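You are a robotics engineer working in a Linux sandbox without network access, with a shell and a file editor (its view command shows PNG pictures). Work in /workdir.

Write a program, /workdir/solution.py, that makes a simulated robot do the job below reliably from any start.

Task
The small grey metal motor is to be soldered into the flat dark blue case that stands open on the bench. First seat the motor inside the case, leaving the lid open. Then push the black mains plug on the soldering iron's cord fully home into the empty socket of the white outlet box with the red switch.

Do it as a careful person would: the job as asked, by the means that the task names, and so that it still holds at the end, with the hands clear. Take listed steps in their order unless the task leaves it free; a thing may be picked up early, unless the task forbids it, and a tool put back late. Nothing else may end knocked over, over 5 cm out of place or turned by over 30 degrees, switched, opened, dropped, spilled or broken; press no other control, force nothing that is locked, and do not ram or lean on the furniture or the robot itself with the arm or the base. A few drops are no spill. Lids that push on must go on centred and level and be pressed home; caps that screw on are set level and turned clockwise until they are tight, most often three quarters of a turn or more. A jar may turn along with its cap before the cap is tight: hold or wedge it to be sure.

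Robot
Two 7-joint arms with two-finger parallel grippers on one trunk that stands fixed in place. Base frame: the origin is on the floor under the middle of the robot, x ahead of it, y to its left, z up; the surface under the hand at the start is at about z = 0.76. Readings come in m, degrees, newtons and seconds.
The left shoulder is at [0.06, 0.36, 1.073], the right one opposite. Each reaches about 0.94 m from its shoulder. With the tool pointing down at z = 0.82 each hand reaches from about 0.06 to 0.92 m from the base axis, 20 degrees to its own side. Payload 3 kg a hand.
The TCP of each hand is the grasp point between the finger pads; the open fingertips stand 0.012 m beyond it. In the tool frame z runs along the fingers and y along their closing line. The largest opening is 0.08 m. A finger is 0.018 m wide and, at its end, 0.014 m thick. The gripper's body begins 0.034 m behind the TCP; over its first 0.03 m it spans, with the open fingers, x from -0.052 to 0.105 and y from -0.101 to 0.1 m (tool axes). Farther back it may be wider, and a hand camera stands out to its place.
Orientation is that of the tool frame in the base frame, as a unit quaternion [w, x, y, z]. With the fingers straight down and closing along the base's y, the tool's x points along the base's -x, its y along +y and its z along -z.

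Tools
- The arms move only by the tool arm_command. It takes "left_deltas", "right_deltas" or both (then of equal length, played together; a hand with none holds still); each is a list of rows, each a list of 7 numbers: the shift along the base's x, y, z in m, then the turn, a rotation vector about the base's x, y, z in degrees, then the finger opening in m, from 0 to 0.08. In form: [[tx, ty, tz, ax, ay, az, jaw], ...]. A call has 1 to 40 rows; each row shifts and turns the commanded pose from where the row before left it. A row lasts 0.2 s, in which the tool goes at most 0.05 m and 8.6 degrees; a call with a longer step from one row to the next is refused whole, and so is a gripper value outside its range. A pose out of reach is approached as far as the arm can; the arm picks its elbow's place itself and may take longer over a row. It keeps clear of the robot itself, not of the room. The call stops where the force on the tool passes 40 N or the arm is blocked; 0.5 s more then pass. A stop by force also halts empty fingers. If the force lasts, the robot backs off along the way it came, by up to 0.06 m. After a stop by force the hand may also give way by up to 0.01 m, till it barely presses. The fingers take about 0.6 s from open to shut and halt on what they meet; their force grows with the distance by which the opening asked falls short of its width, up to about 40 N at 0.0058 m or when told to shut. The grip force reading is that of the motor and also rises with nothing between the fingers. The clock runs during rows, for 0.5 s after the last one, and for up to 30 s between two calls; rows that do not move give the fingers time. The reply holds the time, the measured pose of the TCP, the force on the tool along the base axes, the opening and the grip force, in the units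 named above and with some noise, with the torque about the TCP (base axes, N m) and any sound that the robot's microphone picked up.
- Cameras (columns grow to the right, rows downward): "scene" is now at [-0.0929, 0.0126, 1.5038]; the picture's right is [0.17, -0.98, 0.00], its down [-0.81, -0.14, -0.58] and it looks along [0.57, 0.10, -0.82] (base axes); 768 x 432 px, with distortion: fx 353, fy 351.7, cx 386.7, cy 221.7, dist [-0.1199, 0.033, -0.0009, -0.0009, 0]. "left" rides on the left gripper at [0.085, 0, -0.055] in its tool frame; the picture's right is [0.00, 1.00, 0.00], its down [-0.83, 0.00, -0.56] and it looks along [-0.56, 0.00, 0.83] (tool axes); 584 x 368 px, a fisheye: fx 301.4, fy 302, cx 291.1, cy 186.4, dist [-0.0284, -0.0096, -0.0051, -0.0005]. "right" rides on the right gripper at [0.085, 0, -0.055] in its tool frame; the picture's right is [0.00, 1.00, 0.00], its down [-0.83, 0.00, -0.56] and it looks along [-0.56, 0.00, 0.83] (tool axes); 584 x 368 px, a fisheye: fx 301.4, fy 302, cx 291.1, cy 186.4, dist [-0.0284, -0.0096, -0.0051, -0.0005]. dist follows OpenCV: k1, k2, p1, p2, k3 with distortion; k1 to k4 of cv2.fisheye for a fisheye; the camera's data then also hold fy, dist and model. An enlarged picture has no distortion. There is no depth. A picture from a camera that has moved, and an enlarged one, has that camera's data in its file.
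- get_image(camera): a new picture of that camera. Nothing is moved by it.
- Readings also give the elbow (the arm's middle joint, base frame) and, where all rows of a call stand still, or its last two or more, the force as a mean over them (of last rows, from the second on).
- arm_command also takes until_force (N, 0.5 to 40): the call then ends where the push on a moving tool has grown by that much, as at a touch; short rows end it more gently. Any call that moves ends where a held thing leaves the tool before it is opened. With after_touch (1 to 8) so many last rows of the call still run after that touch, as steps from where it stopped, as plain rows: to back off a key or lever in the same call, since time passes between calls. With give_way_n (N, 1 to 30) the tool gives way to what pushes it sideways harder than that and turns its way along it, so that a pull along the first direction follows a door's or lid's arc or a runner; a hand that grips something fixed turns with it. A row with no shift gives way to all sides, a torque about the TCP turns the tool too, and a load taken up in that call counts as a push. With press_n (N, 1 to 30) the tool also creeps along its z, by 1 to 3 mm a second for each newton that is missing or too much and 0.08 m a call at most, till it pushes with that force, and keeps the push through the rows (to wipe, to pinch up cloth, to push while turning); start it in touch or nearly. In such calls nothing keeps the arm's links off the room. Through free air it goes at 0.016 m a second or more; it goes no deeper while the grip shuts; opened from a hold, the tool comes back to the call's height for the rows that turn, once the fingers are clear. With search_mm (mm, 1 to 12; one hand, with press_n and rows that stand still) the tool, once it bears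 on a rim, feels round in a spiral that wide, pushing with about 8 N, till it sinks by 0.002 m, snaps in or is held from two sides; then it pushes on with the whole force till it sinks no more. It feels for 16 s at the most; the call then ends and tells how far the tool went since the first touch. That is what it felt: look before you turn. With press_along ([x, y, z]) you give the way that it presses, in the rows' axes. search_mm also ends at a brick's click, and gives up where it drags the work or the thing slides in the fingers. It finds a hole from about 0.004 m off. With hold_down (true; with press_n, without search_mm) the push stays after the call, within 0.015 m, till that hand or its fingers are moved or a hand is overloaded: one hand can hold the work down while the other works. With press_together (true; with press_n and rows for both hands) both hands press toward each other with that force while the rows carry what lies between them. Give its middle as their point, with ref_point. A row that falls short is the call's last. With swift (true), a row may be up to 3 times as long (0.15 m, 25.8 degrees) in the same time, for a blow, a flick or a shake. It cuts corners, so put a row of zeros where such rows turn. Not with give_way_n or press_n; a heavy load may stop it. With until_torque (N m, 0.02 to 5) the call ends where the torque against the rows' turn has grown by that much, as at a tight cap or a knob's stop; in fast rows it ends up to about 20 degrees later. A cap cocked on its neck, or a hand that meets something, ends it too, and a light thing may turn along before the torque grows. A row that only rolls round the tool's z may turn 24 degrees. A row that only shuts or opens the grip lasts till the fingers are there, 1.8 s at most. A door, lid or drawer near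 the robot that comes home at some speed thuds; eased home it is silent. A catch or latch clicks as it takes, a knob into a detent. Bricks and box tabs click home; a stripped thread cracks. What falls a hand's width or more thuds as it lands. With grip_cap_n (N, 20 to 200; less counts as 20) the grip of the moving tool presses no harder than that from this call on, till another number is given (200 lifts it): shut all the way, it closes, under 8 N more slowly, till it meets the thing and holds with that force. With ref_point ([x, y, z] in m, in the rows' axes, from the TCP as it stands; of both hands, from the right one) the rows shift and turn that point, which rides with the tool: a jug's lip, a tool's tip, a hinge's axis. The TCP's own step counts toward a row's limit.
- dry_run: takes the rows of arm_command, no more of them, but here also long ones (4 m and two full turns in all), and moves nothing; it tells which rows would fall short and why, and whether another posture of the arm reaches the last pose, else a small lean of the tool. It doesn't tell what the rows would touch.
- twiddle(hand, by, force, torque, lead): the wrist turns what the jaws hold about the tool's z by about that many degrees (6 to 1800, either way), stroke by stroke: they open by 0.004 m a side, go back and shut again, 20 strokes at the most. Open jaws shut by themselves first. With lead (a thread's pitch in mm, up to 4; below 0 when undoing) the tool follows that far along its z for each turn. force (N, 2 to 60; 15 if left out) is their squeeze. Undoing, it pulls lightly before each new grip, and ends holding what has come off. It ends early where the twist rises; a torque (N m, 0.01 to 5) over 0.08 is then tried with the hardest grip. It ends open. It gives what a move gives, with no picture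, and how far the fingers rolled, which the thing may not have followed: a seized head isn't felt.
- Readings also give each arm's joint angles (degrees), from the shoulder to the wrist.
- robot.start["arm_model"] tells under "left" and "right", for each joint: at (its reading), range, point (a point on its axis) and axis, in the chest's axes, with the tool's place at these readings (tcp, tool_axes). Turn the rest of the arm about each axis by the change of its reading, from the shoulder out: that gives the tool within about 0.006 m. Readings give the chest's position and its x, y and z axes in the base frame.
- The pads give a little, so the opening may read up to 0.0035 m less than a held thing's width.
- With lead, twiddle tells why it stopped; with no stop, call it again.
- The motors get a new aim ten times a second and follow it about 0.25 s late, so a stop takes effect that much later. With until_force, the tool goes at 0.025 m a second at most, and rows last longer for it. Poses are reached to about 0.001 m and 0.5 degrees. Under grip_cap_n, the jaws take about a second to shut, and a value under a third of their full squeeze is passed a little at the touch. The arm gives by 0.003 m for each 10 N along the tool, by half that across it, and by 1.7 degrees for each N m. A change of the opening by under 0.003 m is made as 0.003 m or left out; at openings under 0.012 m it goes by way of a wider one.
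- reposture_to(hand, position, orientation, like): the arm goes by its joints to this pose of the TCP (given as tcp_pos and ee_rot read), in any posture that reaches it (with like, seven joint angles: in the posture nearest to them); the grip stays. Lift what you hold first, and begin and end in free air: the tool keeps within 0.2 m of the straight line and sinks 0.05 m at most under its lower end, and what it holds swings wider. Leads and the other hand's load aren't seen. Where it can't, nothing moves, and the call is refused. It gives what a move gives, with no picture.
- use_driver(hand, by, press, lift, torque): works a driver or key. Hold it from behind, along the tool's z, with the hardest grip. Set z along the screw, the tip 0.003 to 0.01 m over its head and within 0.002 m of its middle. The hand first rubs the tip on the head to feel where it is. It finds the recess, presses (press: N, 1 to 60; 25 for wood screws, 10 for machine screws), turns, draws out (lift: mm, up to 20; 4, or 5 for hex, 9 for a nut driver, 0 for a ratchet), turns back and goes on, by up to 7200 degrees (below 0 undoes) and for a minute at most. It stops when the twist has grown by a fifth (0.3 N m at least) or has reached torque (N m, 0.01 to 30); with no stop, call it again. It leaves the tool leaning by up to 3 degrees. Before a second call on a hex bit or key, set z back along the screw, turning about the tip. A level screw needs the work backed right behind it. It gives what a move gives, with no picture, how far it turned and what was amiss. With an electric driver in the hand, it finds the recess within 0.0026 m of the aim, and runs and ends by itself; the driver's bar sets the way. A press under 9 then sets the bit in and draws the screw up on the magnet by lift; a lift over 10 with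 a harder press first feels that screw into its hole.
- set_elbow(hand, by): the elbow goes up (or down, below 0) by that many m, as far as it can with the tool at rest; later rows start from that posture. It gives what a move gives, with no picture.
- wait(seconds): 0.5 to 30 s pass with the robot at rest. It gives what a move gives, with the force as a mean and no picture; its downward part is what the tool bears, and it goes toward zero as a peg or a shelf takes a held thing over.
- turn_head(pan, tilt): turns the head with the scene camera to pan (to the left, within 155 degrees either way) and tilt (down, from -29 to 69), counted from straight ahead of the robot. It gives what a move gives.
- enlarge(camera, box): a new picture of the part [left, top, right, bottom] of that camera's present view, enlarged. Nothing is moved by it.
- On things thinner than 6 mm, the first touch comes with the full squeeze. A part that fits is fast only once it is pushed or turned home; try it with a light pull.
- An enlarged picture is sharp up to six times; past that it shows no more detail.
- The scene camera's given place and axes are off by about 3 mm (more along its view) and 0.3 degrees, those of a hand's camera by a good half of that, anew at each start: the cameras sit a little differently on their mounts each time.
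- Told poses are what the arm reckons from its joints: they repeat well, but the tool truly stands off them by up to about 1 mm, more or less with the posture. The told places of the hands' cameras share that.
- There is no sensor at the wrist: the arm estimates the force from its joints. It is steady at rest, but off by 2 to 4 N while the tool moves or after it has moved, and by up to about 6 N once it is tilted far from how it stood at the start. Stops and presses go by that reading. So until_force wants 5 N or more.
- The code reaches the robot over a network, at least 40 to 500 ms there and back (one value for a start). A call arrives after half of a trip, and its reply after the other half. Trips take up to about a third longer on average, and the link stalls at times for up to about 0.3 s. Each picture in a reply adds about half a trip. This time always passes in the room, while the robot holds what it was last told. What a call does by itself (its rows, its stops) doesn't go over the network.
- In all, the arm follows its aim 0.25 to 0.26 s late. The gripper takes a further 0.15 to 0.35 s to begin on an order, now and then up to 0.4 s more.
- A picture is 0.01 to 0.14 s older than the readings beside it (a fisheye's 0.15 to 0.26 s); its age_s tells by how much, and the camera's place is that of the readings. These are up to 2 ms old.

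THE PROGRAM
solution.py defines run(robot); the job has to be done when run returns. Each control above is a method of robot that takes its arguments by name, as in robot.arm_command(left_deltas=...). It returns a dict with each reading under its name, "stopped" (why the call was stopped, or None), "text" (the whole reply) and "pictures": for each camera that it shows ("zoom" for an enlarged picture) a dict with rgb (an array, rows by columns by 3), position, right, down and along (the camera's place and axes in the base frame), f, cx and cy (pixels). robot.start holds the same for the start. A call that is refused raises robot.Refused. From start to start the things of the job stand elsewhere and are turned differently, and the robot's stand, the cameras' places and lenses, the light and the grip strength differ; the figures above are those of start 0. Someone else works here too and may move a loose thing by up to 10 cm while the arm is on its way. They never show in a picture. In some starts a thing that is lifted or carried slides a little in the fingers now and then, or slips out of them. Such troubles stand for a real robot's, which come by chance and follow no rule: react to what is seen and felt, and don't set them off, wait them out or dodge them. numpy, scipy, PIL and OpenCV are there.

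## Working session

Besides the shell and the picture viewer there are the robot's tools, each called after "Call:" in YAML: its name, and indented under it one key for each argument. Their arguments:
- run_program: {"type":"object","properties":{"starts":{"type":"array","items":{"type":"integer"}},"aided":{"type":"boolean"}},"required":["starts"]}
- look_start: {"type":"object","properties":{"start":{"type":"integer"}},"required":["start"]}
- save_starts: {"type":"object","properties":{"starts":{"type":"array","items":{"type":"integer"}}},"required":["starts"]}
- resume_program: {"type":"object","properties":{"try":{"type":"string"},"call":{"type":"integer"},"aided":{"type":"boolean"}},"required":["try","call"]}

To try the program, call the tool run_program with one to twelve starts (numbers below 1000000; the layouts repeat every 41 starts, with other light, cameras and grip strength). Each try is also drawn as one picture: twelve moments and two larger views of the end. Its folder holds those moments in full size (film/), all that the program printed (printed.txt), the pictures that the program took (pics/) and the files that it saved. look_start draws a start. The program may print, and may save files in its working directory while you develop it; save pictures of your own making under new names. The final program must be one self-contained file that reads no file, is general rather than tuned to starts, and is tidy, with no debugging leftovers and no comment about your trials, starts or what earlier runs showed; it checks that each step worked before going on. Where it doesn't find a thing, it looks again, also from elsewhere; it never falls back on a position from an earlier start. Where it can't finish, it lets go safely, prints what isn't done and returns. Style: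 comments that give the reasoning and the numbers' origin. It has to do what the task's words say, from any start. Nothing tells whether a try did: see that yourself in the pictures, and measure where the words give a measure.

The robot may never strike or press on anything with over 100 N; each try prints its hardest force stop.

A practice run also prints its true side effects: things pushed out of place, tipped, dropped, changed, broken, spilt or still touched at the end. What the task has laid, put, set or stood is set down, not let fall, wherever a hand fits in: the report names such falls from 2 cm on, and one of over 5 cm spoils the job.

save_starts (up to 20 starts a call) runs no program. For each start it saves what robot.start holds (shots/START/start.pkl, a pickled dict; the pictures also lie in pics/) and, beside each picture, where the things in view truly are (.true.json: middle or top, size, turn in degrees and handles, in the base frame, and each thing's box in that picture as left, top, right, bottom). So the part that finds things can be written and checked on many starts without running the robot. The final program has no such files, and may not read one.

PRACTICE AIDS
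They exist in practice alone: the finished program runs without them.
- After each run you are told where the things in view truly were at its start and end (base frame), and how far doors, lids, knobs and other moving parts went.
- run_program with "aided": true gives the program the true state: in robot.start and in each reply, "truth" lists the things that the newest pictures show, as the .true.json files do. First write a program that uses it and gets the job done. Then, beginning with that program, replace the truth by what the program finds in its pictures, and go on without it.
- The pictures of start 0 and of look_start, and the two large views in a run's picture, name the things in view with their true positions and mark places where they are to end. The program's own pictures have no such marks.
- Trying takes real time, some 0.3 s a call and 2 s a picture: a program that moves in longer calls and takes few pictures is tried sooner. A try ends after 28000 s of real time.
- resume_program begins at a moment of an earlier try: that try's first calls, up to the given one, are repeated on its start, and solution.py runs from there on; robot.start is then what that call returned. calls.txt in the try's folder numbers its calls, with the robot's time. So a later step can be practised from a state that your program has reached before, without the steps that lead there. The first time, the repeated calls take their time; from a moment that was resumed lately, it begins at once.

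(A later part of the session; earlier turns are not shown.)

View /workdir/pics/m_scene.png

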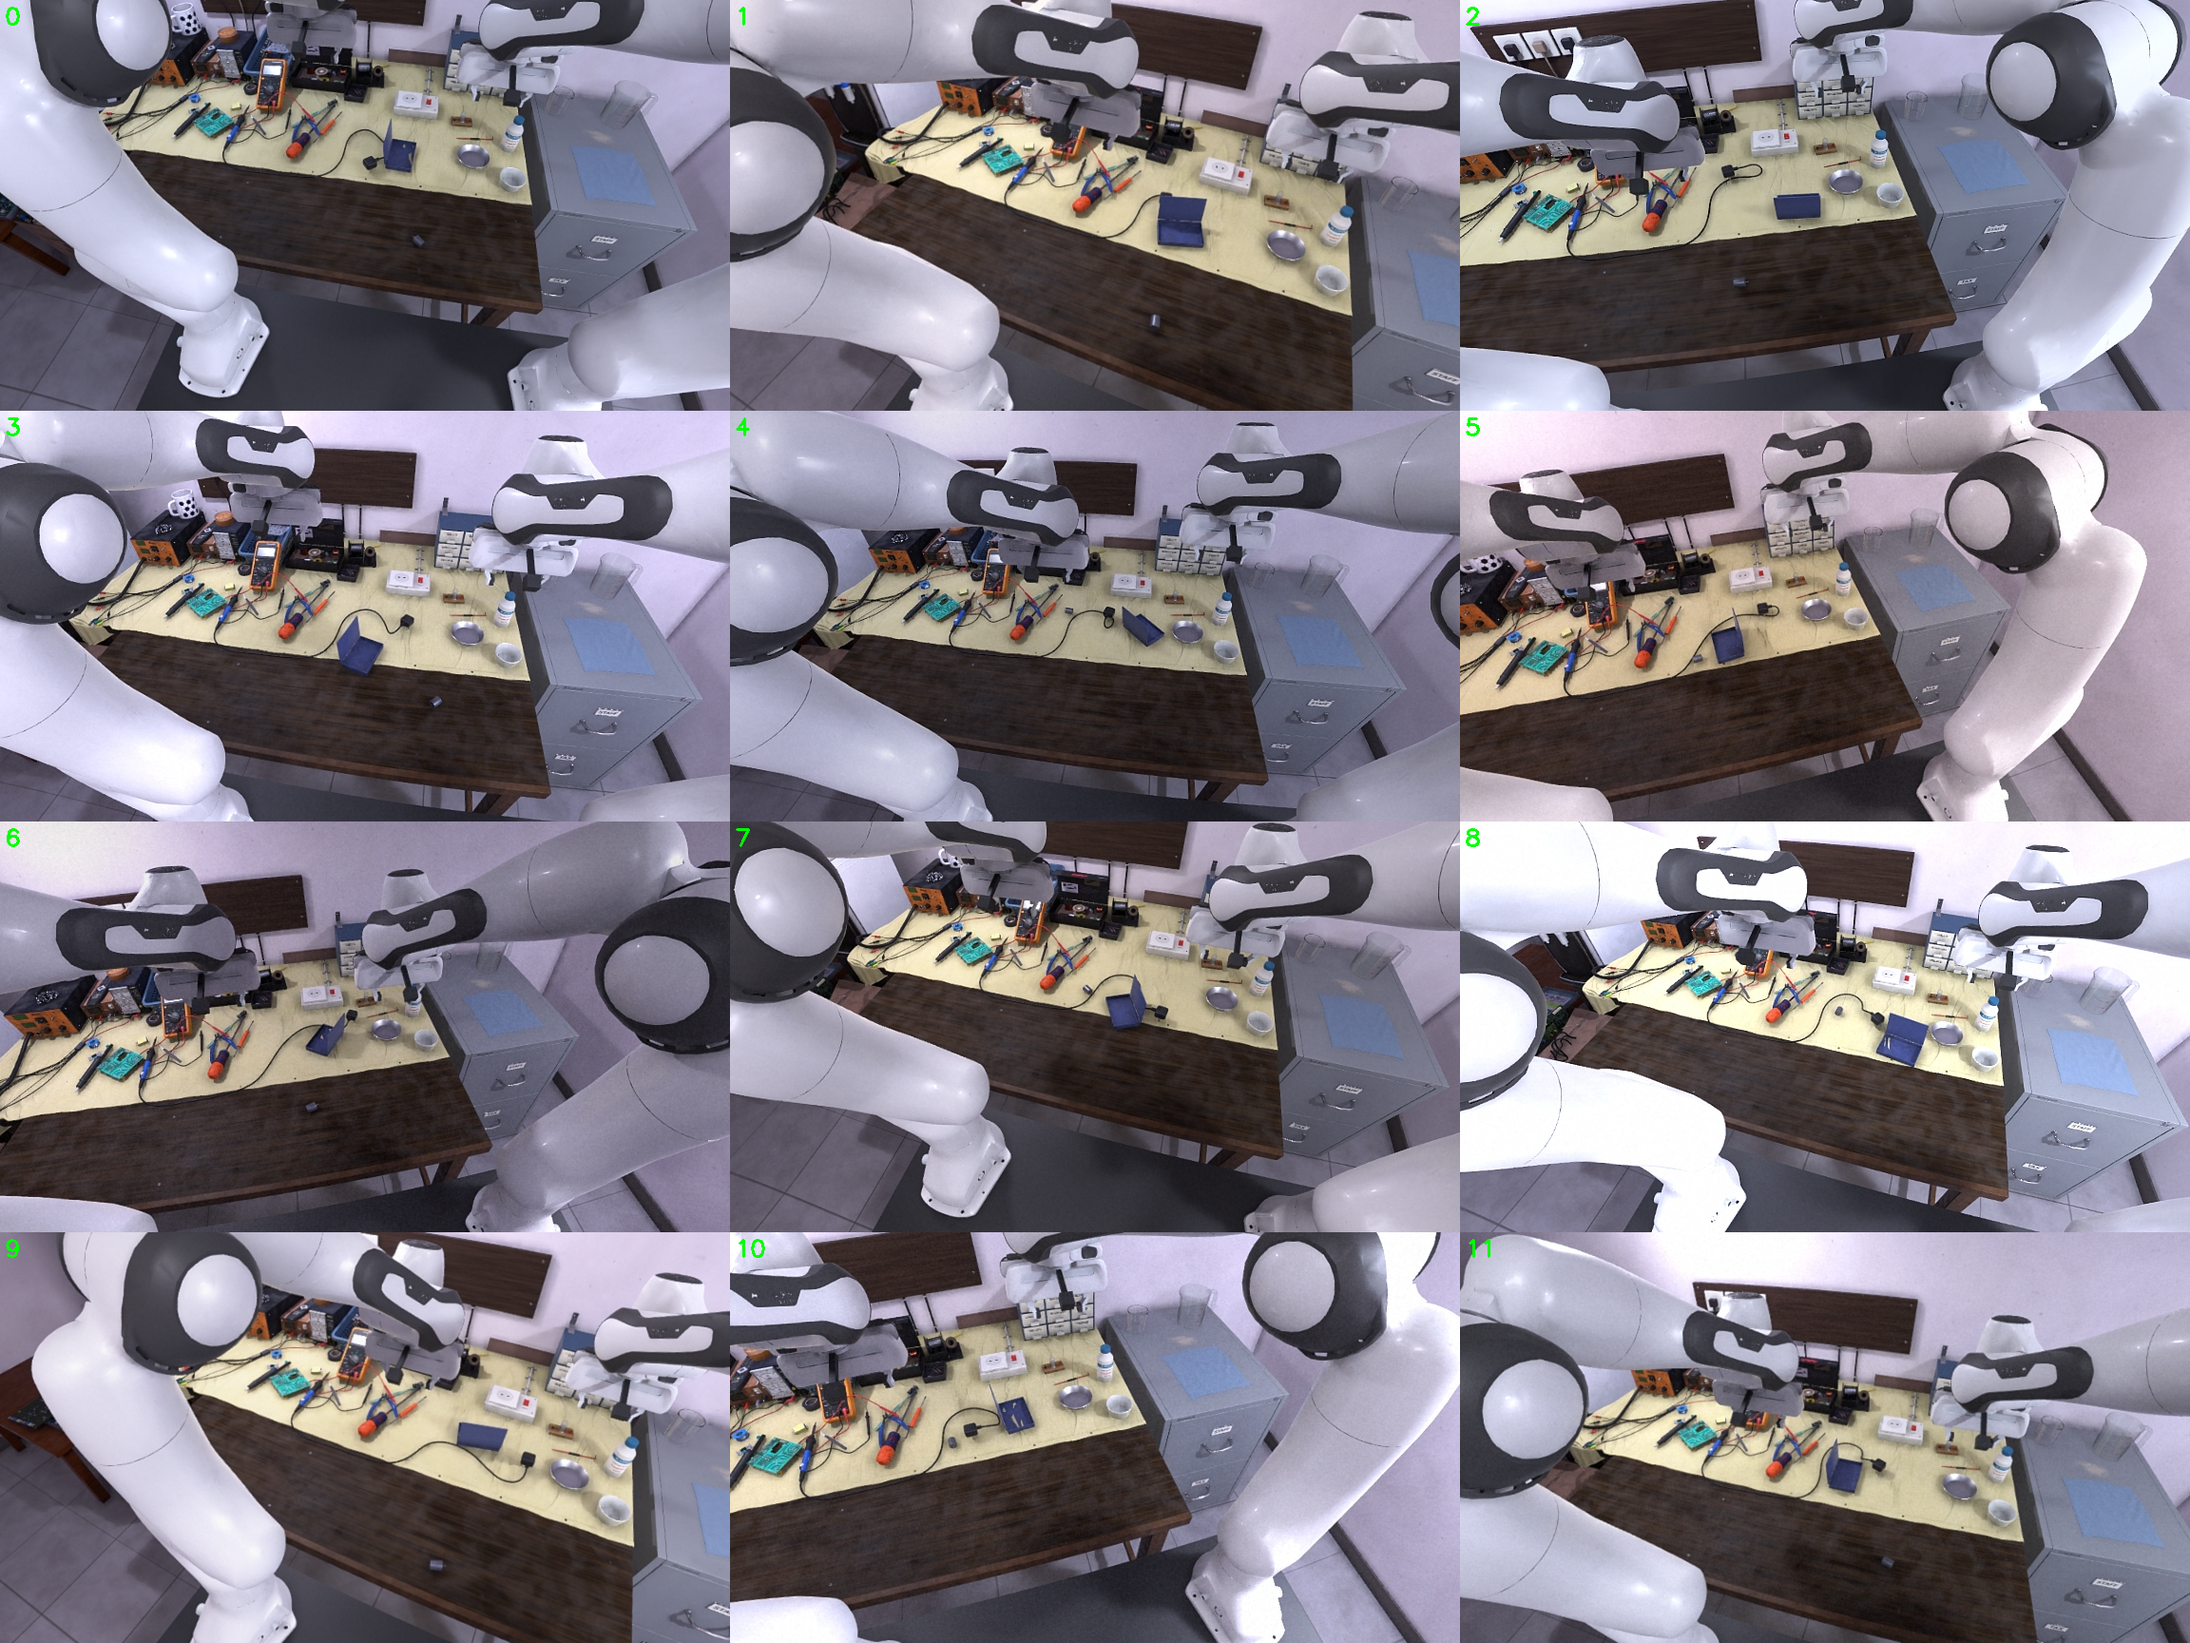

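View /workdir/pics/m_left.png

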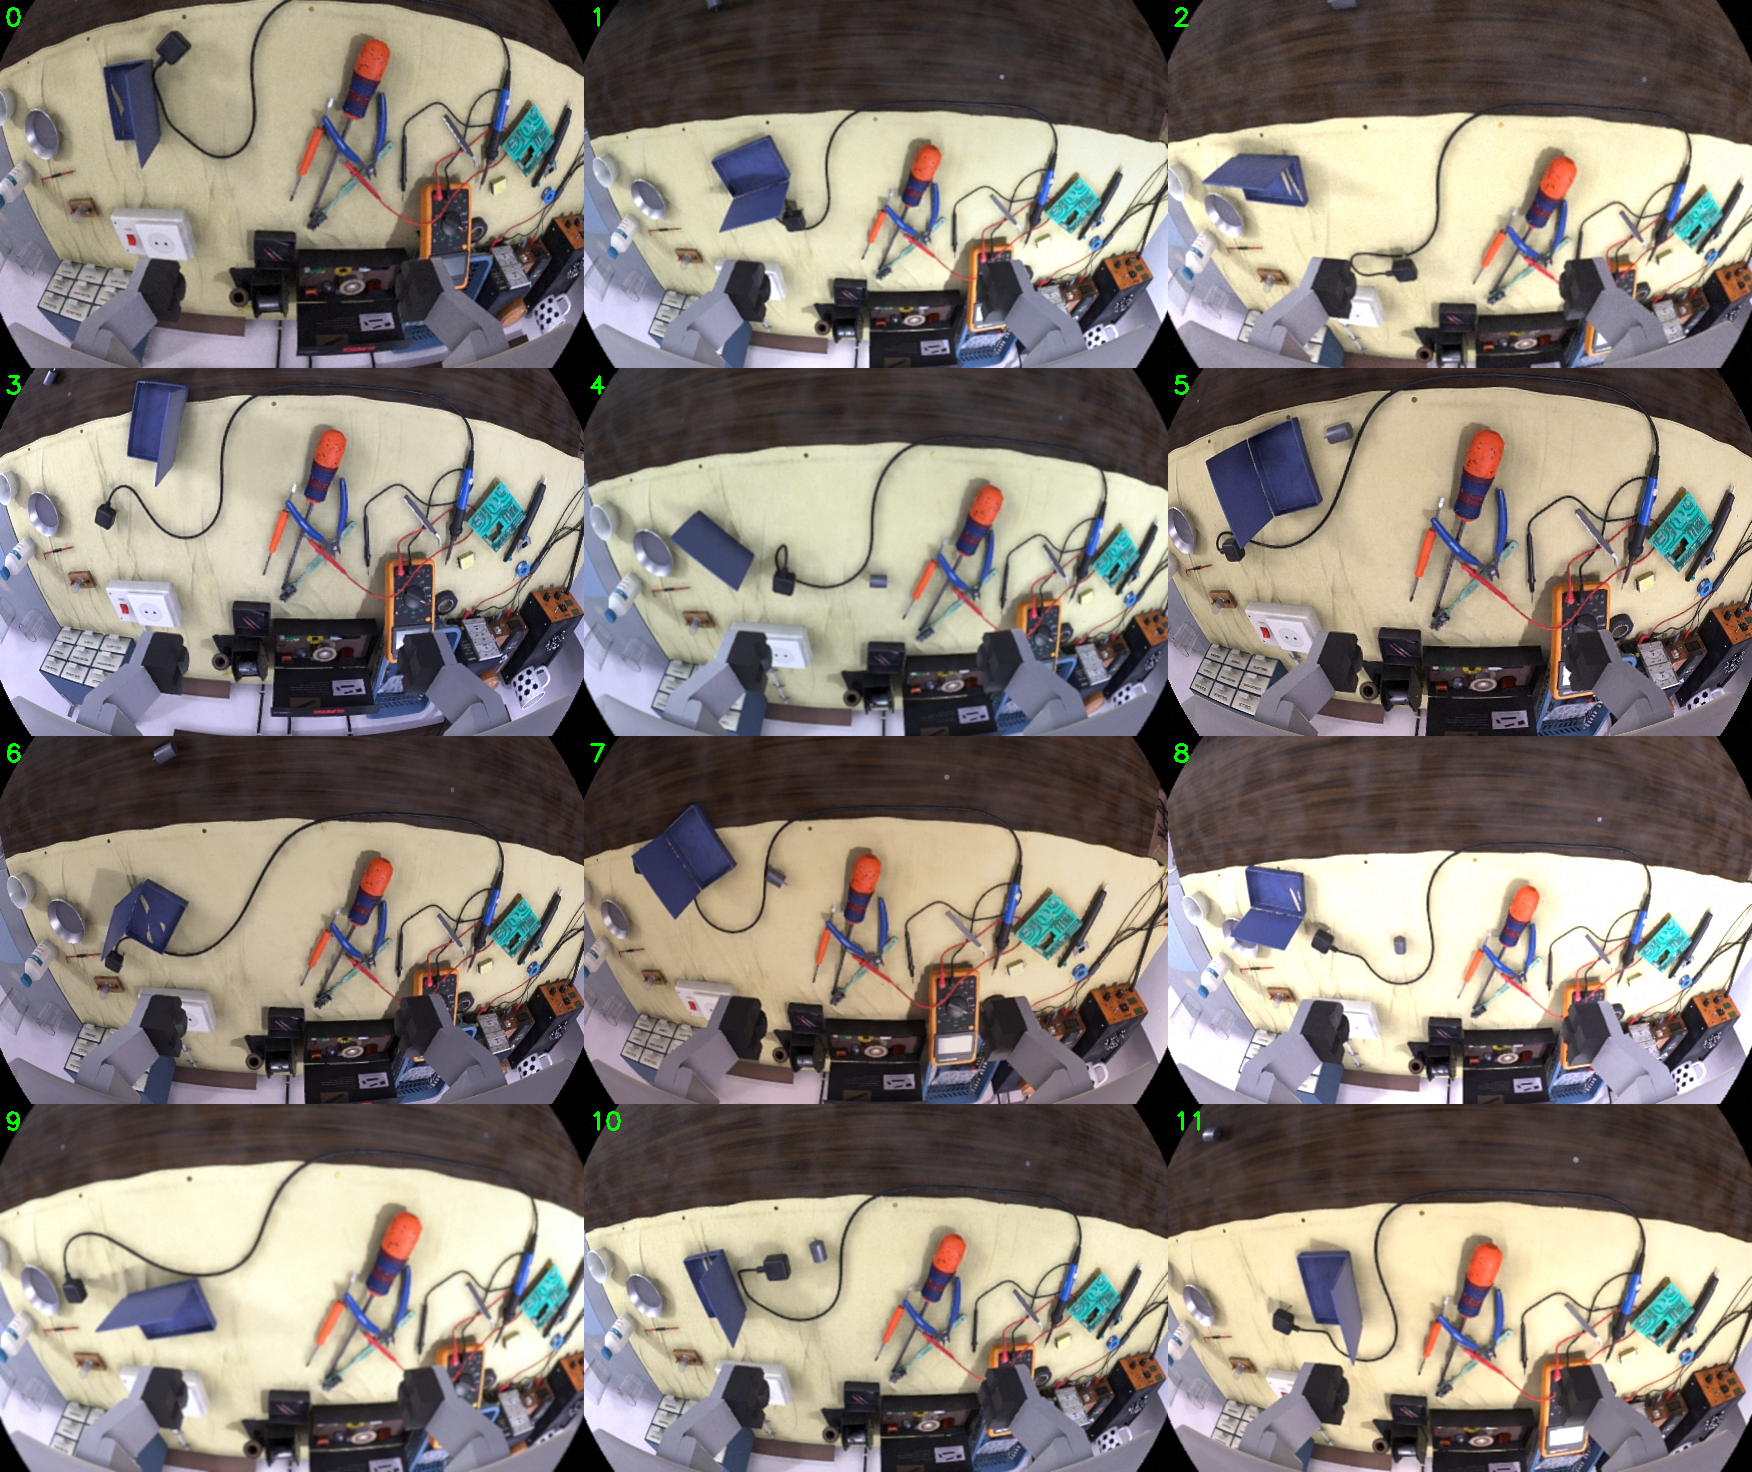

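```bash
cd /workdir; mkdir -p dev; cat > dev/base.py <<'E'
import pickle, json, time
import numpy as np, cv2
from scipy.spatial.transform import Rotation as Rot

def quatR(q): return Rot.from_quat([q[1],q[2],q[3],q[0]]).as_matrix()
def down(yaw, pitch=0.):
    # yaw 0: camera on robot side. pitch>0: about tool y
    return Rot.from_euler('z',yaw,degrees=True).as_matrix()@np.diag([-1.,1,-1])@Rot.from_euler('y',pitch,degrees=True).as_matrix()
class X:
    def __init__(s,robot):
        s.r=robot; s.last=robot.start; s.jaw={'left':.08,'right':.08}; s.T={}; s.n=0; s.note(robot.start)
    def note(s,rep):
        for t in rep.get('truth',[]) or []:
            s.T[t['name']]=t
        if 'left_tcp_pos' in rep: s.last=rep
        return rep
    def pose(s,h): return np.array(s.last[h+'_tcp_pos']),quatR(s.last[h+'_ee_rot'])
    def move(s,h,p,R=None,jaw=None,step=.04,**kw):
        p0,R0=s.pose(h)
        if R is None: R=R0
        if jaw is not None: s.jaw[h]=jaw
        d=np.array(p)-p0; rv=np.degrees(Rot.from_matrix(R@R0.T).as_rotvec())
        n=max(1,int(np.ceil(max(np.linalg.norm(d)/step,np.linalg.norm(rv)/8))))
        rows=[[*(d/n).tolist(),*(rv/n).tolist(),s.jaw[h]]]*n
        for i in range(0,n,40):
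            rep=s.note(s.r.arm_command(**{h+'_deltas':rows[i:i+40]},**kw))
        print('move',h,np.round(p,4),'->',rep[h+'_tcp_pos'],rep['stopped'],rep[h+'_contact_force'],rep[h+'_finger_gap'],list(rep.get('pictures',{})))
        return rep
    def save(s,name,pic):
        pickle.dump(pic,open(name+'.pkl','wb')); cv2.imwrite(name+'.png',pic['rgb'][...,::-1])
def project(c,P):
    d=np.atleast_2d(P)-c['position']
    x,y,z=d@c['right'],d@c['down'],d@c['along']
    k=c.get('dist'); fy=c.get('fy',c['f'])
    if c.get('model')=='fisheye':
        r=np.hypot(x,y); t=np.arctan2(r,z); td=t*(1+k[0]*t**2+k[1]*t**4+k[2]*t**6+k[3]*t**8); u,v=x/r*td,y/r*td
    else:
        u,v=x/z,y/z
        if c.get('model')=='radial':
            r2=u*u+v*v; g=1+k[0]*r2+k[1]*r2**2+k[4]*r2**3
            u,v=u*g+2*k[2]*u*v+k[3]*(r2+2*u*u),v*g+k[2]*(r2+2*v*v)+2*k[3]*u*v
    return np.c_[c['cx']+c['f']*u,c['cy']+fy*v]
E
cat dev/base.py > solution.py; cat >> solution.py <<'E'
def run(robot):
    x=X(robot)
    print(type(robot.start['truth']), str(robot.start['truth'])[:300])
    def zoom(cam,P,half,name):
        rep=x.note(robot.get_image(camera=cam)); c=rep['pictures'][cam]
        x.save(name+'_full',c)
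        u,v=project(c,np.array(P))[0]
        rep=robot.enlarge(camera=cam,box=[int(u-half),int(v-half*.7),int(u+half),int(v+half*.7)])
        z=rep['pictures']['zoom']; print(name,{k:(v if k!='rgb' else v.shape) for k,v in z.items()}); print(rep['text'][:300], list(rep))
        x.save(name,z)
    pl=np.array(x.T['soldering iron plug']['centre']); so=np.array(x.T['socket']['centre']); mo=np.array(x.T['small motor']['centre']); ca=np.array(x.T['flat bit case']['centre'])
    zoom('scene',(pl+ca)/2,64,'s_case')
    zoom('scene',mo,64,'s_motor')
    zoom('scene',so,64,'s_sock')
    rep=x.move('right',so+[0,0,.13],down(0)); print(rep['text'])
    zoom('right',so+[0,-.02,0],110,'sock')
    x.move('right',so+[0,0,.25],down(0))
    x.move('right',ca+[0,0,.22],down(0))
    zoom('right',ca,110,'case')
    x.move('right',mo+[0,0,.22],down(0))
    x.move('right',mo+[0,0,.10],down(0))
    zoom('right',mo,60,'motor')
    x.move('right',[.45,-.3,1.05],down(0))
    x.move('left',pl+[-.0,0,.15],down(0))
    zoom('left',pl,60,'plug')
    x.move('left',pl+[-.12,0.0,.15],down(0))
    x.move('left',pl+[-.12,0.0,.03],down(0,-25))
    zoom('left',pl,60,'plug2')
    x.move('left',pl+[-.12,0.0,.2],down(0))
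E
```

```text
(no output)
```

Call:
run_program:
  starts: [0]
  aided: true

```text
start 0: the program ran to its end; ended at 23 s after 26 calls; force stops 0; side effects: none; picture: runs/004_start0/film.png
truly, at the start (base frame, m): small motor middle [0.346, -0.038, 0.77], turned 52.0 degrees; flat bit case middle [0.641, 0.039, 0.768], turned -93.0 degrees; soldering iron plug middle [0.57, 0.124, 0.781], turned 40.0 degrees; socket middle [0.885, 0.04, 0.79], turned -90.0 degrees; blue bottle cap middle [0.75, -0.295, 0.871], turned -90.0 degrees; steel parts dish middle [0.67, -0.18, 0.77], turned -90.0 degrees; white solvent dish middle [0.59, -0.29, 0.777], turned -90.0 degrees; large screwdriver middle [0.71, 0.335, 0.771], turned -15.0 degrees; soldering iron cord middle [0.589, 0.292, 0.765]; bit case lid middle [0.643, 0.083, 0.816], turned to 95.0 degrees (shut 0.0, open 95.0); nipper handle middle [0.715, 0.34, 0.778], turned to 29.8 degrees (shut 0.0, open 30.0); small screwdriver middle [0.733, 0.292, 0.767], turned -18.0 degrees; alcohol bottle middle [0.75, -0.295, 0.818], turned -90.0 degrees; wire nippers middle [0.708, 0.387, 0.767], turned 5.0 degrees; spliced stiff wire middle [0.772, -0.194, 0.763], turned -82.0 degrees; red test probe middle [0.77, 0.368, 0.77], turned -137.0 degrees
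truly, at the end (base frame, m): small motor middle [0.346, -0.038, 0.77], turned 52.0 degrees; flat bit case middle [0.641, 0.039, 0.768], turned -93.0 degrees; soldering iron plug middle [0.57, 0.124, 0.781], turned 40.0 degrees; socket middle [0.885, 0.04, 0.79], turned -90.0 degrees; bit case lid middle [0.643, 0.083, 0.816], turned to 95.0 degrees (shut 0.0, open 95.0); soldering iron cord middle [0.589, 0.292, 0.765]; white solvent dish middle [0.59, -0.29, 0.777], turned -90.0 degrees; blue bottle cap middle [0.75, -0.295, 0.871], turned -90.0 degrees; large screwdriver middle [0.71, 0.335, 0.771], turned -15.0 degrees; steel parts dish middle [0.67, -0.18, 0.77], turned -90.0 degrees; alcohol bottle middle [0.75, -0.295, 0.818], turned -90.0 degrees; small screwdriver middle [0.733, 0.292, 0.767], turned -18.0 degrees; nipper handle middle [0.715, 0.34, 0.778], turned to 29.8 degrees (shut 0.0, open 30.0); wire nippers middle [0.708, 0.387, 0.767], turned 5.0 degrees; spliced stiff wire middle [0.772, -0.194, 0.763], turned -82.0 degrees
truly, parts that move: bit case lid turns from 0 (shut) to 95 (open) degrees: 95 at the start, 95 to 95 on the way, 95 at the end; nipper handle turns from 0 (shut) to 30 (open) degrees: 29.8 at the start, 29.8 to 29.8 on the way, 29.8 at the end; bench outlet switch turns from -12 (shut) to 12 (open) degrees: -12 at the start, -12 to -12 on the way, -12 at the end; cells drawer slides from 0 (shut) to 105 (open) mm: 0 at the start, 0 to 0 on the way, 0 at the end
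mes; it has an f, cx and cy of its own', 'truth', 'pictures']
move right [0.885 0.04  1.04 ] -> [0.7857, -0.0214, 0.9645] None [-0.2, 0.1, -0.7] 0.0802 []
move right [0.641 0.039 0.988] -> [0.6412, 0.0393, 0.9885] None [0.0, -1.2, -0.4] 0.0802 []
case {'position': array([0.5566, 0.0385, 1.0418]), 'right': array([ 5.0e-04,  1.0e+00, -1.2e-03]), 'down': array([8.272e-01, 3.000e-04, 5.618e-01]), 'along': array([ 0.5618, -0.0013, -0.8272]), 'f': 664.7, 'cx': 289.1, 'cy': 528.7, 'age_s': 0.24, 'rgb': (584, 584, 3)}
2.21 times; it has an f, cx and cy of its own ['stopped', 'text', '2.21 times; it has an f, cx and cy of its own', 'truth', 'pictures']
move right [ 0.346 -0.038  0.99 ] -> [0.3459, -0.0379, 0.9901] None [1.0, -1.8, -0.4] 0.0802 []
move right [ 0.346 -0.038  0.87 ] -> [0.3459, -0.0378, 0.87] None [-0.3, -0.4, 0.9] 0.0802 []
motor {'position': array([ 0.2612, -0.0383,  0.9237]), 'right': array([ 4.0e-04,  1.0e+00, -1.5e-03]), 'down': array([8.273e-01, 5.000e-04, 5.618e-01]), 'along': array([ 0.5618, -0.0015, -0.8273]), 'f': 1416.7, 'cx': 292.1, 'cy': 430.3, 'age_s': 0.231, 'rgb': (584, 584, 3)}
4.70 times; it has an f, cx and cy of its own ['stopped', 'text', '4.70 times; it has an f, cx and cy of its own', 'truth', 'pictures']
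move right [ 0.45 -0.3   1.05] -> [0.4507, -0.3, 1.0501] None [-0.6, 0.1, -1.0] 0.0802 []
move left [0.57  0.124 0.931] -> [0.5697, 0.1238, 0.9309] None [0.3, 0.5, 0.0] 0.0802 []
plug {'position': array([0.4842, 0.1232, 0.9859]), 'right': array([ 5.e-04,  1.e+00, -1.e-03]), 'down': array([8.274e-01, 2.000e-04, 5.615e-01]), 'along': array([ 0.5615, -0.0011, -0.8275]), 'f': 1382.0, 'cx': 282.5, 'cy': 587.9, 'age_s': 0.224, 'rgb': (584, 584, 3)}
4.59 times; it has an f, cx and cy of its own ['stopped', 'text', '4.59 times; it has an f, cx and cy of its own', 'truth', 'pictures']
move left [0.45  0.124 0.931] -> [0.4499, 0.1248, 0.9316] None [2.1, 0.6, 0.9] 0.0802 []
move left [0.45  0.124 0.811] -> [0.45, 0.1235, 0.8108] None [2.2, 0.9, 0.5] 0.0802 []
plug2 {'position': array([0.3493, 0.1225, 0.8247]), 'right': array([-1.0e-04,  1.0e+00, -6.4e-03]), 'down': array([0.5142, 0.0055, 0.8577]), 'along': array([ 0.8577, -0.0032, -0.5141]), 'f': 1317.3, 'cx': 282.3, 'cy': -198.7, 'age_s': 0.228, 'rgb': (584, 584, 3)}
4.37 times; it has an f, cx and cy of its own ['stopped', 'text', '4.37 times; it has an f, cx and cy of its own', 'truth', 'pictures']
move left [0.45  0.124 0.981] -> [0.451, 0.1245, 0.9802] None [0.0, 0.4, 1.1] 0.0802 []
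```

```bash
cd /workdir; ls runs/004_start0 runs/004_start0/*/; head -c 3500 runs/004_start0/printed.txt; cat runs/004_start0/calls.txt | cut -c1-200 | head -20
```

```text
runs/004_start0:
calls.txt
case.pkl
case.png
case_full.pkl
case_full.png
film
film.png
motor.pkl
motor.png
motor_full.pkl
motor_full.png
pics
plug.pkl
plug.png
plug2.pkl
plug2.png
plug2_full.pkl
plug2_full.png
plug_full.pkl
plug_full.png
printed.txt
s_case.pkl
s_case.png
s_case_full.pkl
s_case_full.png
s_motor.pkl
s_motor.png
s_motor_full.pkl
s_motor_full.png
s_sock.pkl
s_sock.png
s_sock_full.pkl
s_sock_full.png
sock.pkl
sock.png
sock_full.pkl
sock_full.png
solution.py

runs/004_start0/film/:
00_0s.png
01_0s.png
02_0s.png
03_0s.png
04_1s.png
05_1s.png
06_7s.png
07_7s.png
08_14s.png
09_20s.png
10_20s.png
11_23s.png

runs/004_start0/pics/:
000_left.json
000_left.png
000_right.json
000_right.png
000_scene.json
000_scene.png
001_scene.json
001_scene.png
002_zoom.json
002_zoom.png
003_scene.json
003_scene.png
004_zoom.json
004_zoom.png
005_scene.json
005_scene.png
006_zoom.json
006_zoom.png
008_right.json
008_right.png
009_zoom.json
009_zoom.png
013_right.json
013_right.png
014_zoom.json
014_zoom.png
017_right.json
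017_right.png
018_zoom.json
018_zoom.png
022_left.json
022_left.png
023_zoom.json
023_zoom.png
027_left.json
027_left.png
028_zoom.json
028_zoom.png
<class 'list'> [{'name': 'small motor', 'centre': [0.346, -0.038, 0.77], 'size': [0.034, 0.021, 0.021], 'yaw': 52.0, 'tilt': 0, 'foot_top_z': [0.76, 0.781]}, {'name': 'flat bit case', 'centre': [0.641, 0.039, 0.768], 'size': [0.078, 0.118, 0.017], 'yaw': -93.0, 'tilt': 0, 'foot_top_z': [0.76, 0.777]}, {'name': 'so
s_case {'position': array([-0.0929,  0.0126,  1.5038]), 'right': array([ 0.1736, -0.9848,  0.    ]), 'down': array([-0.8054, -0.142 , -0.5754]), 'along': array([ 0.5667,  0.0999, -0.8178]), 'f': 1692.0, 'cx': 294.1, 'cy': 481.9, 'age_s': 0.028, 'rgb': (435, 768, 3)}
4.79 times; it has an f, cx and cy of its own ['stopped', 'text', '4.79 times; it has an f, cx and cy of its own', 'truth', 'pictures']
s_motor {'position': array([-0.0929,  0.0126,  1.5038]), 'right': array([ 0.1736, -0.9848,  0.    ]), 'down': array([-0.8054, -0.142 , -0.5754]), 'along': array([ 0.5667,  0.0999, -0.8178]), 'f': 1668.3, 'cx': 131.3, 'cy': 65.6, 'age_s': 0.019, 'rgb': (435, 768, 3)}
4.73 times; it has an f, cx and cy of its own ['stopped', 'text', '4.73 times; it has an f, cx and cy of its own', 'truth', 'pictures']
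s_sock {'position': array([-0.0929,  0.0126,  1.5038]), 'right': array([ 0.1736, -0.9848,  0.    ]), 'down': array([-0.8054, -0.142 , -0.5754]), 'along': array([ 0.5667,  0.0999, -0.8178]), 'f': 1621.3, 'cx': 176.9, 'cy': 767.1, 'age_s': 0.043, 'rgb': (435, 768, 3)}
4.59 times; it has an f, cx and cy of its own ['stopped', 'text', '4.59 times; it has an f, cx and cy of its own', 'truth', 'pictures']
move right [0.885 0.04  0.92 ] -> [0.7856, -0.0212, 0.9642] None [-0.1, 0.0, -0.8] 0.0802 []
clock: 3.4
left_tcp_pos: [0.6154, 0.2649, 1.0872]
left_ee_rot: [0.0, 0.0, 1.0, 0.0]
left_contact_force: [-0.7, 0.7, 0.2]
left_moment: [0.03, -0.14, -0.34]
left_finger_gap: 0.0802
left_gripper_force: 0.0
left_joint angles: [6.0, 2.0, 3.8, 113.6, -0.1, 64.4, 9.8]
left_elbow: [0.1519, 0.345, 1.386]
right_tcp_pos: [0.7856, -0.0212, 0.9642]
right_ee_rot: [0.0, 0.0, 1.0, 0.0]
right_contact_force: [-0.1, 0.0, -0.8]
right_moment: [0.01, 0.05, 0.06]
right_finger_gap: 0.0802
right_gripper_force: 0.1
right_joint angles: [24.0, 67.1, 3.7, 27.5, -3.4, 85.4, 25.7]
right_elbow: [0.353, -0.224, 1.12]
right hand out of reach, approached as far as the arm can: row 8 (row 8: the arm is stretched; short by 0.013 m and 0.0 degrees)
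right joints allow a turn about the tool's z of: [90.0, -240.0]
chest position: [0.0002, 0.0001, 1.0729]
chest axes: [[1.0, 0.0, -0.0001], [0.0, 1.0, 0.0001], [0.0001, -0.0001, 1.0]]
head pan, tilt: [10.0, 54.9]
sock {'position': array([ 0.7008, -0.0217,  1.0178]), 'right': array([ 7.0e-04,  1.0e+00, -1.1e-03]), 'down': array([8.270e-01, 1.000e-04, 5.623e-01]), 'along': array([ 0.5623, -0.0013, -0.827 ]), 'f': 705.6, 'cx': 167.0, 'cy': 222.4, 'age_s': 0.251, 'rgb': (584, 584, 3)}
2.34 times; it has an f, cx and cy of its own ['stopped', 'text', '2.34 times; it has an f, cx and cy of its own', 'truth', 'pictures']
move right [0.885 0.04  1.04 ] -> [0.7857, -0.0214, 0.9645] None [-0.2, 0.1, -0.7] 0.0802 []
move right [0.641 0.039 0.988] -> [0.6412, 0.0393, 0.9885] None [0.0, -1.2, -0.4] 0.0802 []
case {'position': array([0.5566, 0.0385, 1.0418]), 'right': array([ 5.0e-04,  1.0e+00, -1.2e-03]), 'down': array([8.272e-01, 3.000e-04, 5.618e-01]), 'along': array([ 0.5618, -0.0013, -0.8272]), 'f': 664.7, 'cx': 289.1, 'cy': 528.7, 'age_s': 0.24, 'rgb': (584, 584, 3)}
2.21 times; it has an f, cx and cy of its own ['stopped', 'text', '2.21 times; it has 1 0.1 s get_image
2 0.2 s enlarge
3 0.4 s get_image
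4 0.5 s enlarge
5 0.7 s get_image
6 0.8 s enlarge
7 3.4 s arm_command
8 3.5 s get_image
9 3.6 s enlarge
10 4.5 s arm_command
11 7.0 s arm_command
12 7.1 s get_image
13 7.3 s enlarge
14 10.3 s arm_command
15 11.7 s arm_command
16 11.7 s get_image
17 11.9 s enlarge
18 14.3 s arm_command
19 16.1 s arm_command
20 16.2 s get_image
```

```bash
cd /workdir/runs/004_start0; python3 -c "
import cv2,numpy as np
a=[cv2.imread(n+'.png') for n in ['sock','case','motor','plug','plug2']]
a.append(cv2.resize(cv2.imread('plug2_full.png'),(584,584)))
cv2.imwrite('/workdir/pics/a.png',np.vstack([np.hstack(a[:3]),np.hstack(a[3:])]))
a=[cv2.imread(n+'.png') for n in ['s_sock','s_case','s_motor']]
cv2.imwrite('/workdir/pics/b.png',np.hstack(a))
"
```

```text
(no output)
```

View /workdir/pics/a.png

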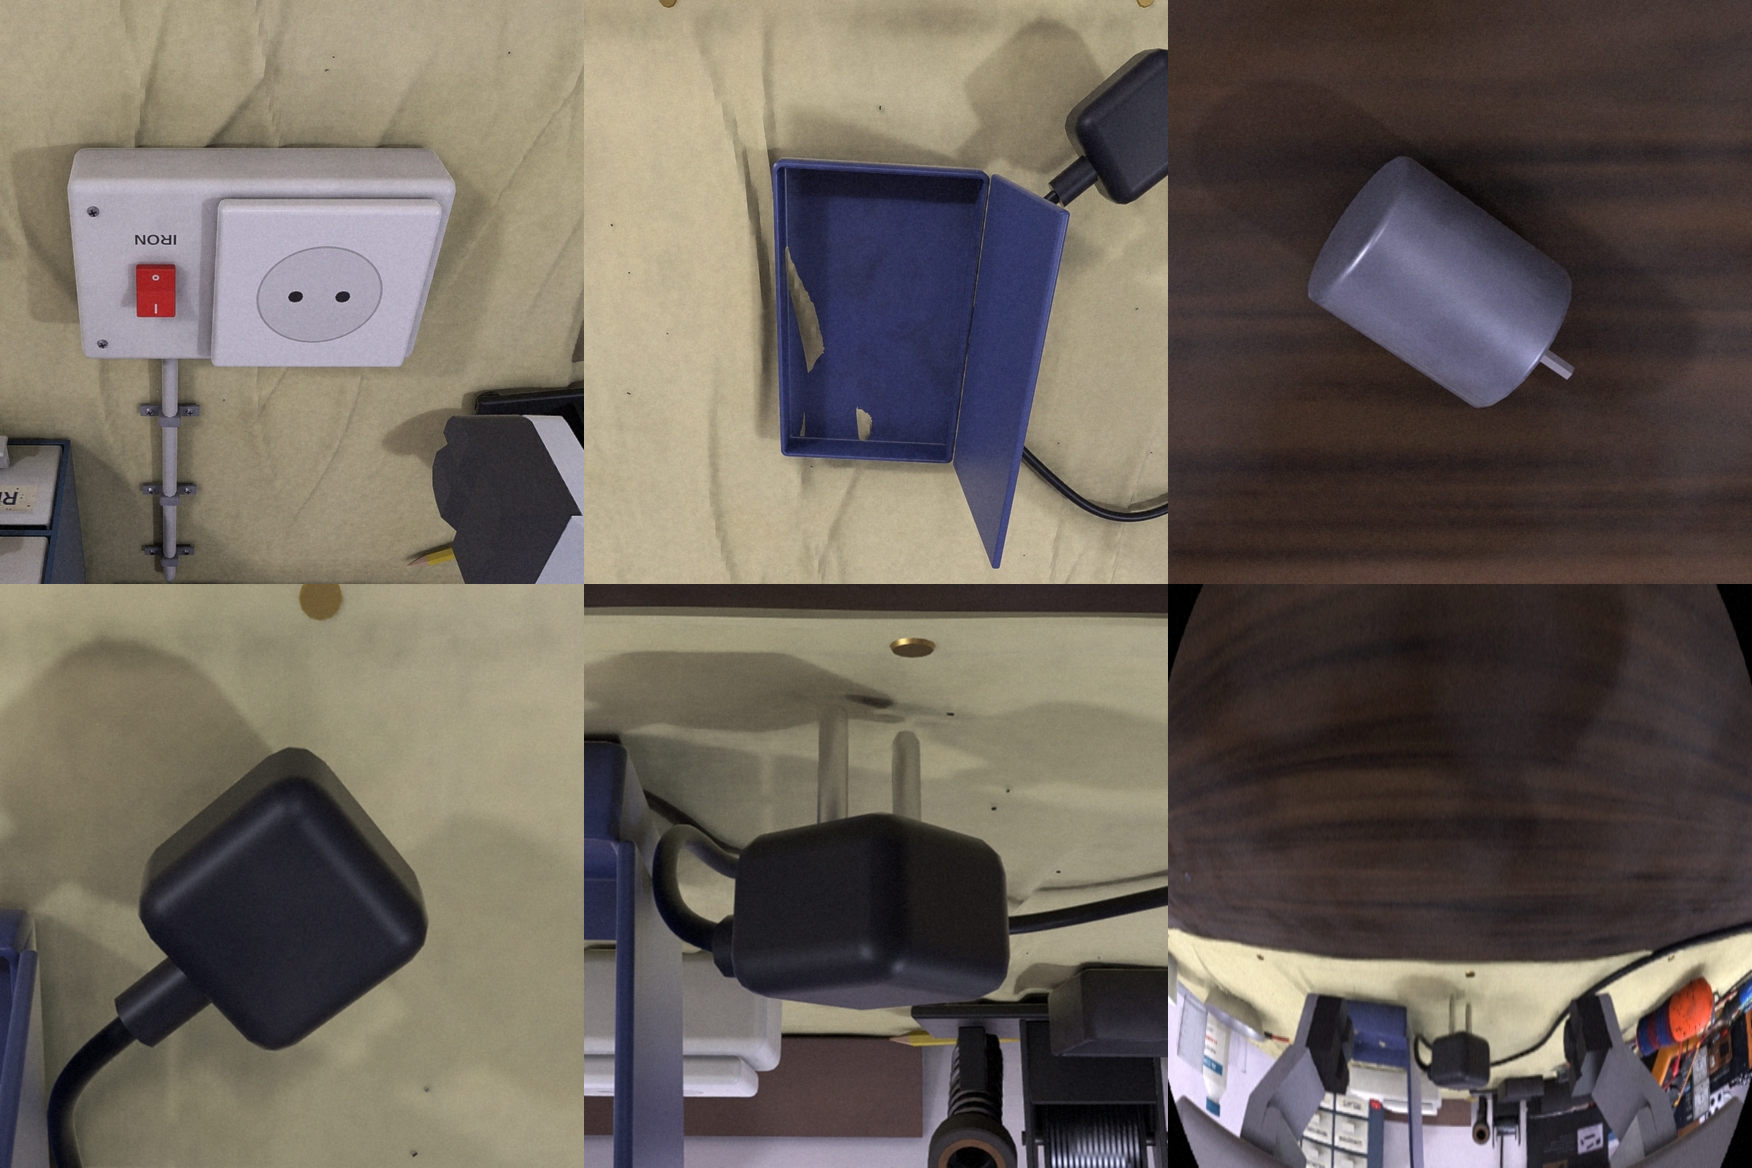

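View /workdir/pics/b.png

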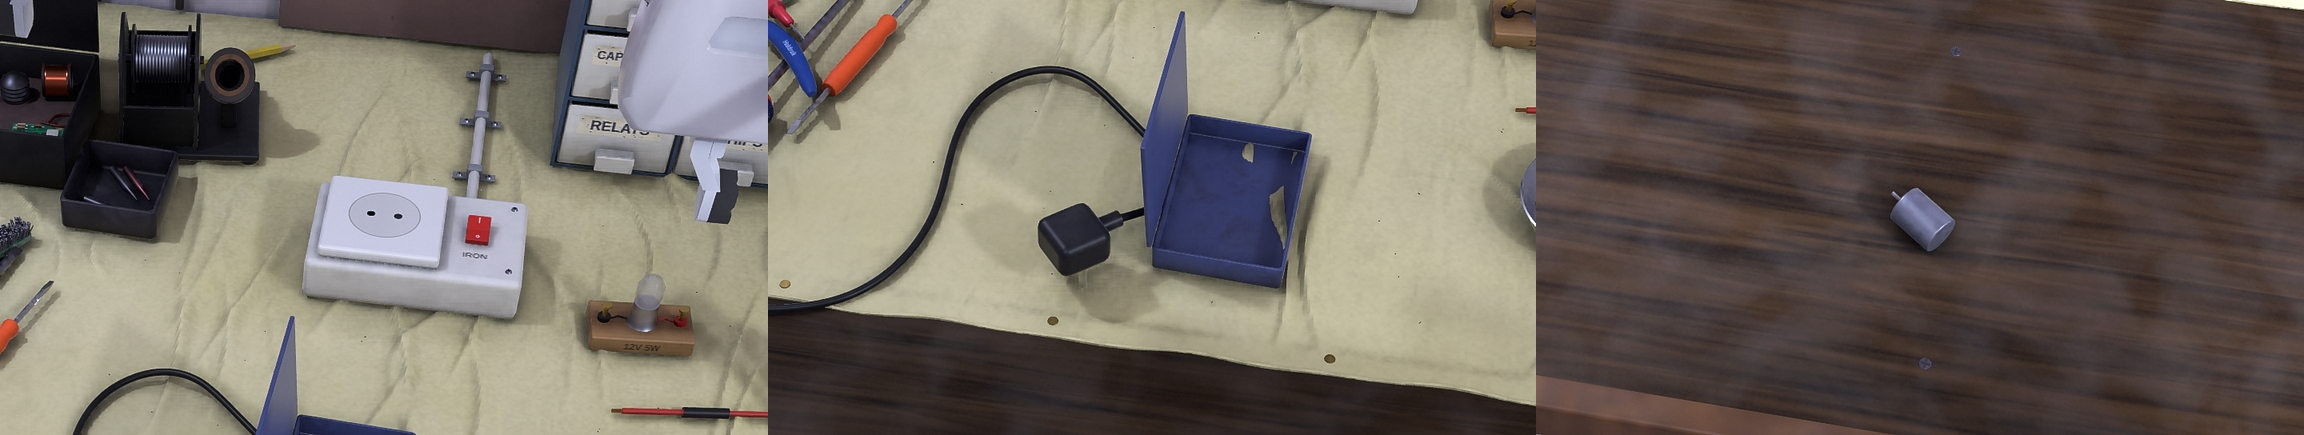

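```bash
cd /workdir; cat dev/base.py > solution.py; cat >> solution.py <<'E'
def run(robot):
    x=X(robot)
    def zoom(cam,P,half,name):
        rep=x.note(robot.get_image(camera=cam)); c=rep['pictures'][cam]
        u,v=project(c,np.array(P))[0]
        rep=robot.enlarge(camera=cam,box=[int(max(0,u-half)),int(max(0,v-half*.7)),int(u+half),int(v+half*.7)])
        z=rep['pictures']['zoom']; z['tcp']=x.pose('right'); z['gap']=x.last['right_finger_gap']
        x.save(name,z)
    # left camera looks sideways at the right hand
    x.move('right',[.5,-.2,1.0],down(0))
    x.move('left',[.5,.27,1.0],down(-90,-56))
    P=np.array([.5,-.2,1.06])
    zoom('left',P,130,'h0')
    x.move('right',[.5,-.2,1.0],down(90))
    zoom('left',P,130,'h1')
    x.move('right',[.5,-.2,1.0],down(90),jaw=.034)
    robot.wait(seconds=1)
    zoom('left',P,130,'h2')
    zoom('left',P-[0,0,.04],50,'h3')
    x.move('right',[.5,-.2,1.0],down(0),jaw=.034)
    zoom('left',P-[0,0,.04],50,'h4')
    rep=x.move('right',[.5,-.2,1.0],down(0,-40),jaw=.034)
    zoom('left',P,130,'h5')
    print(rep['text'])
    r=robot.dry_run(right_deltas=[[.385,.24,-.17,0,-5,0,.03]])
    print(r)
E
```

```text
(no output)
```

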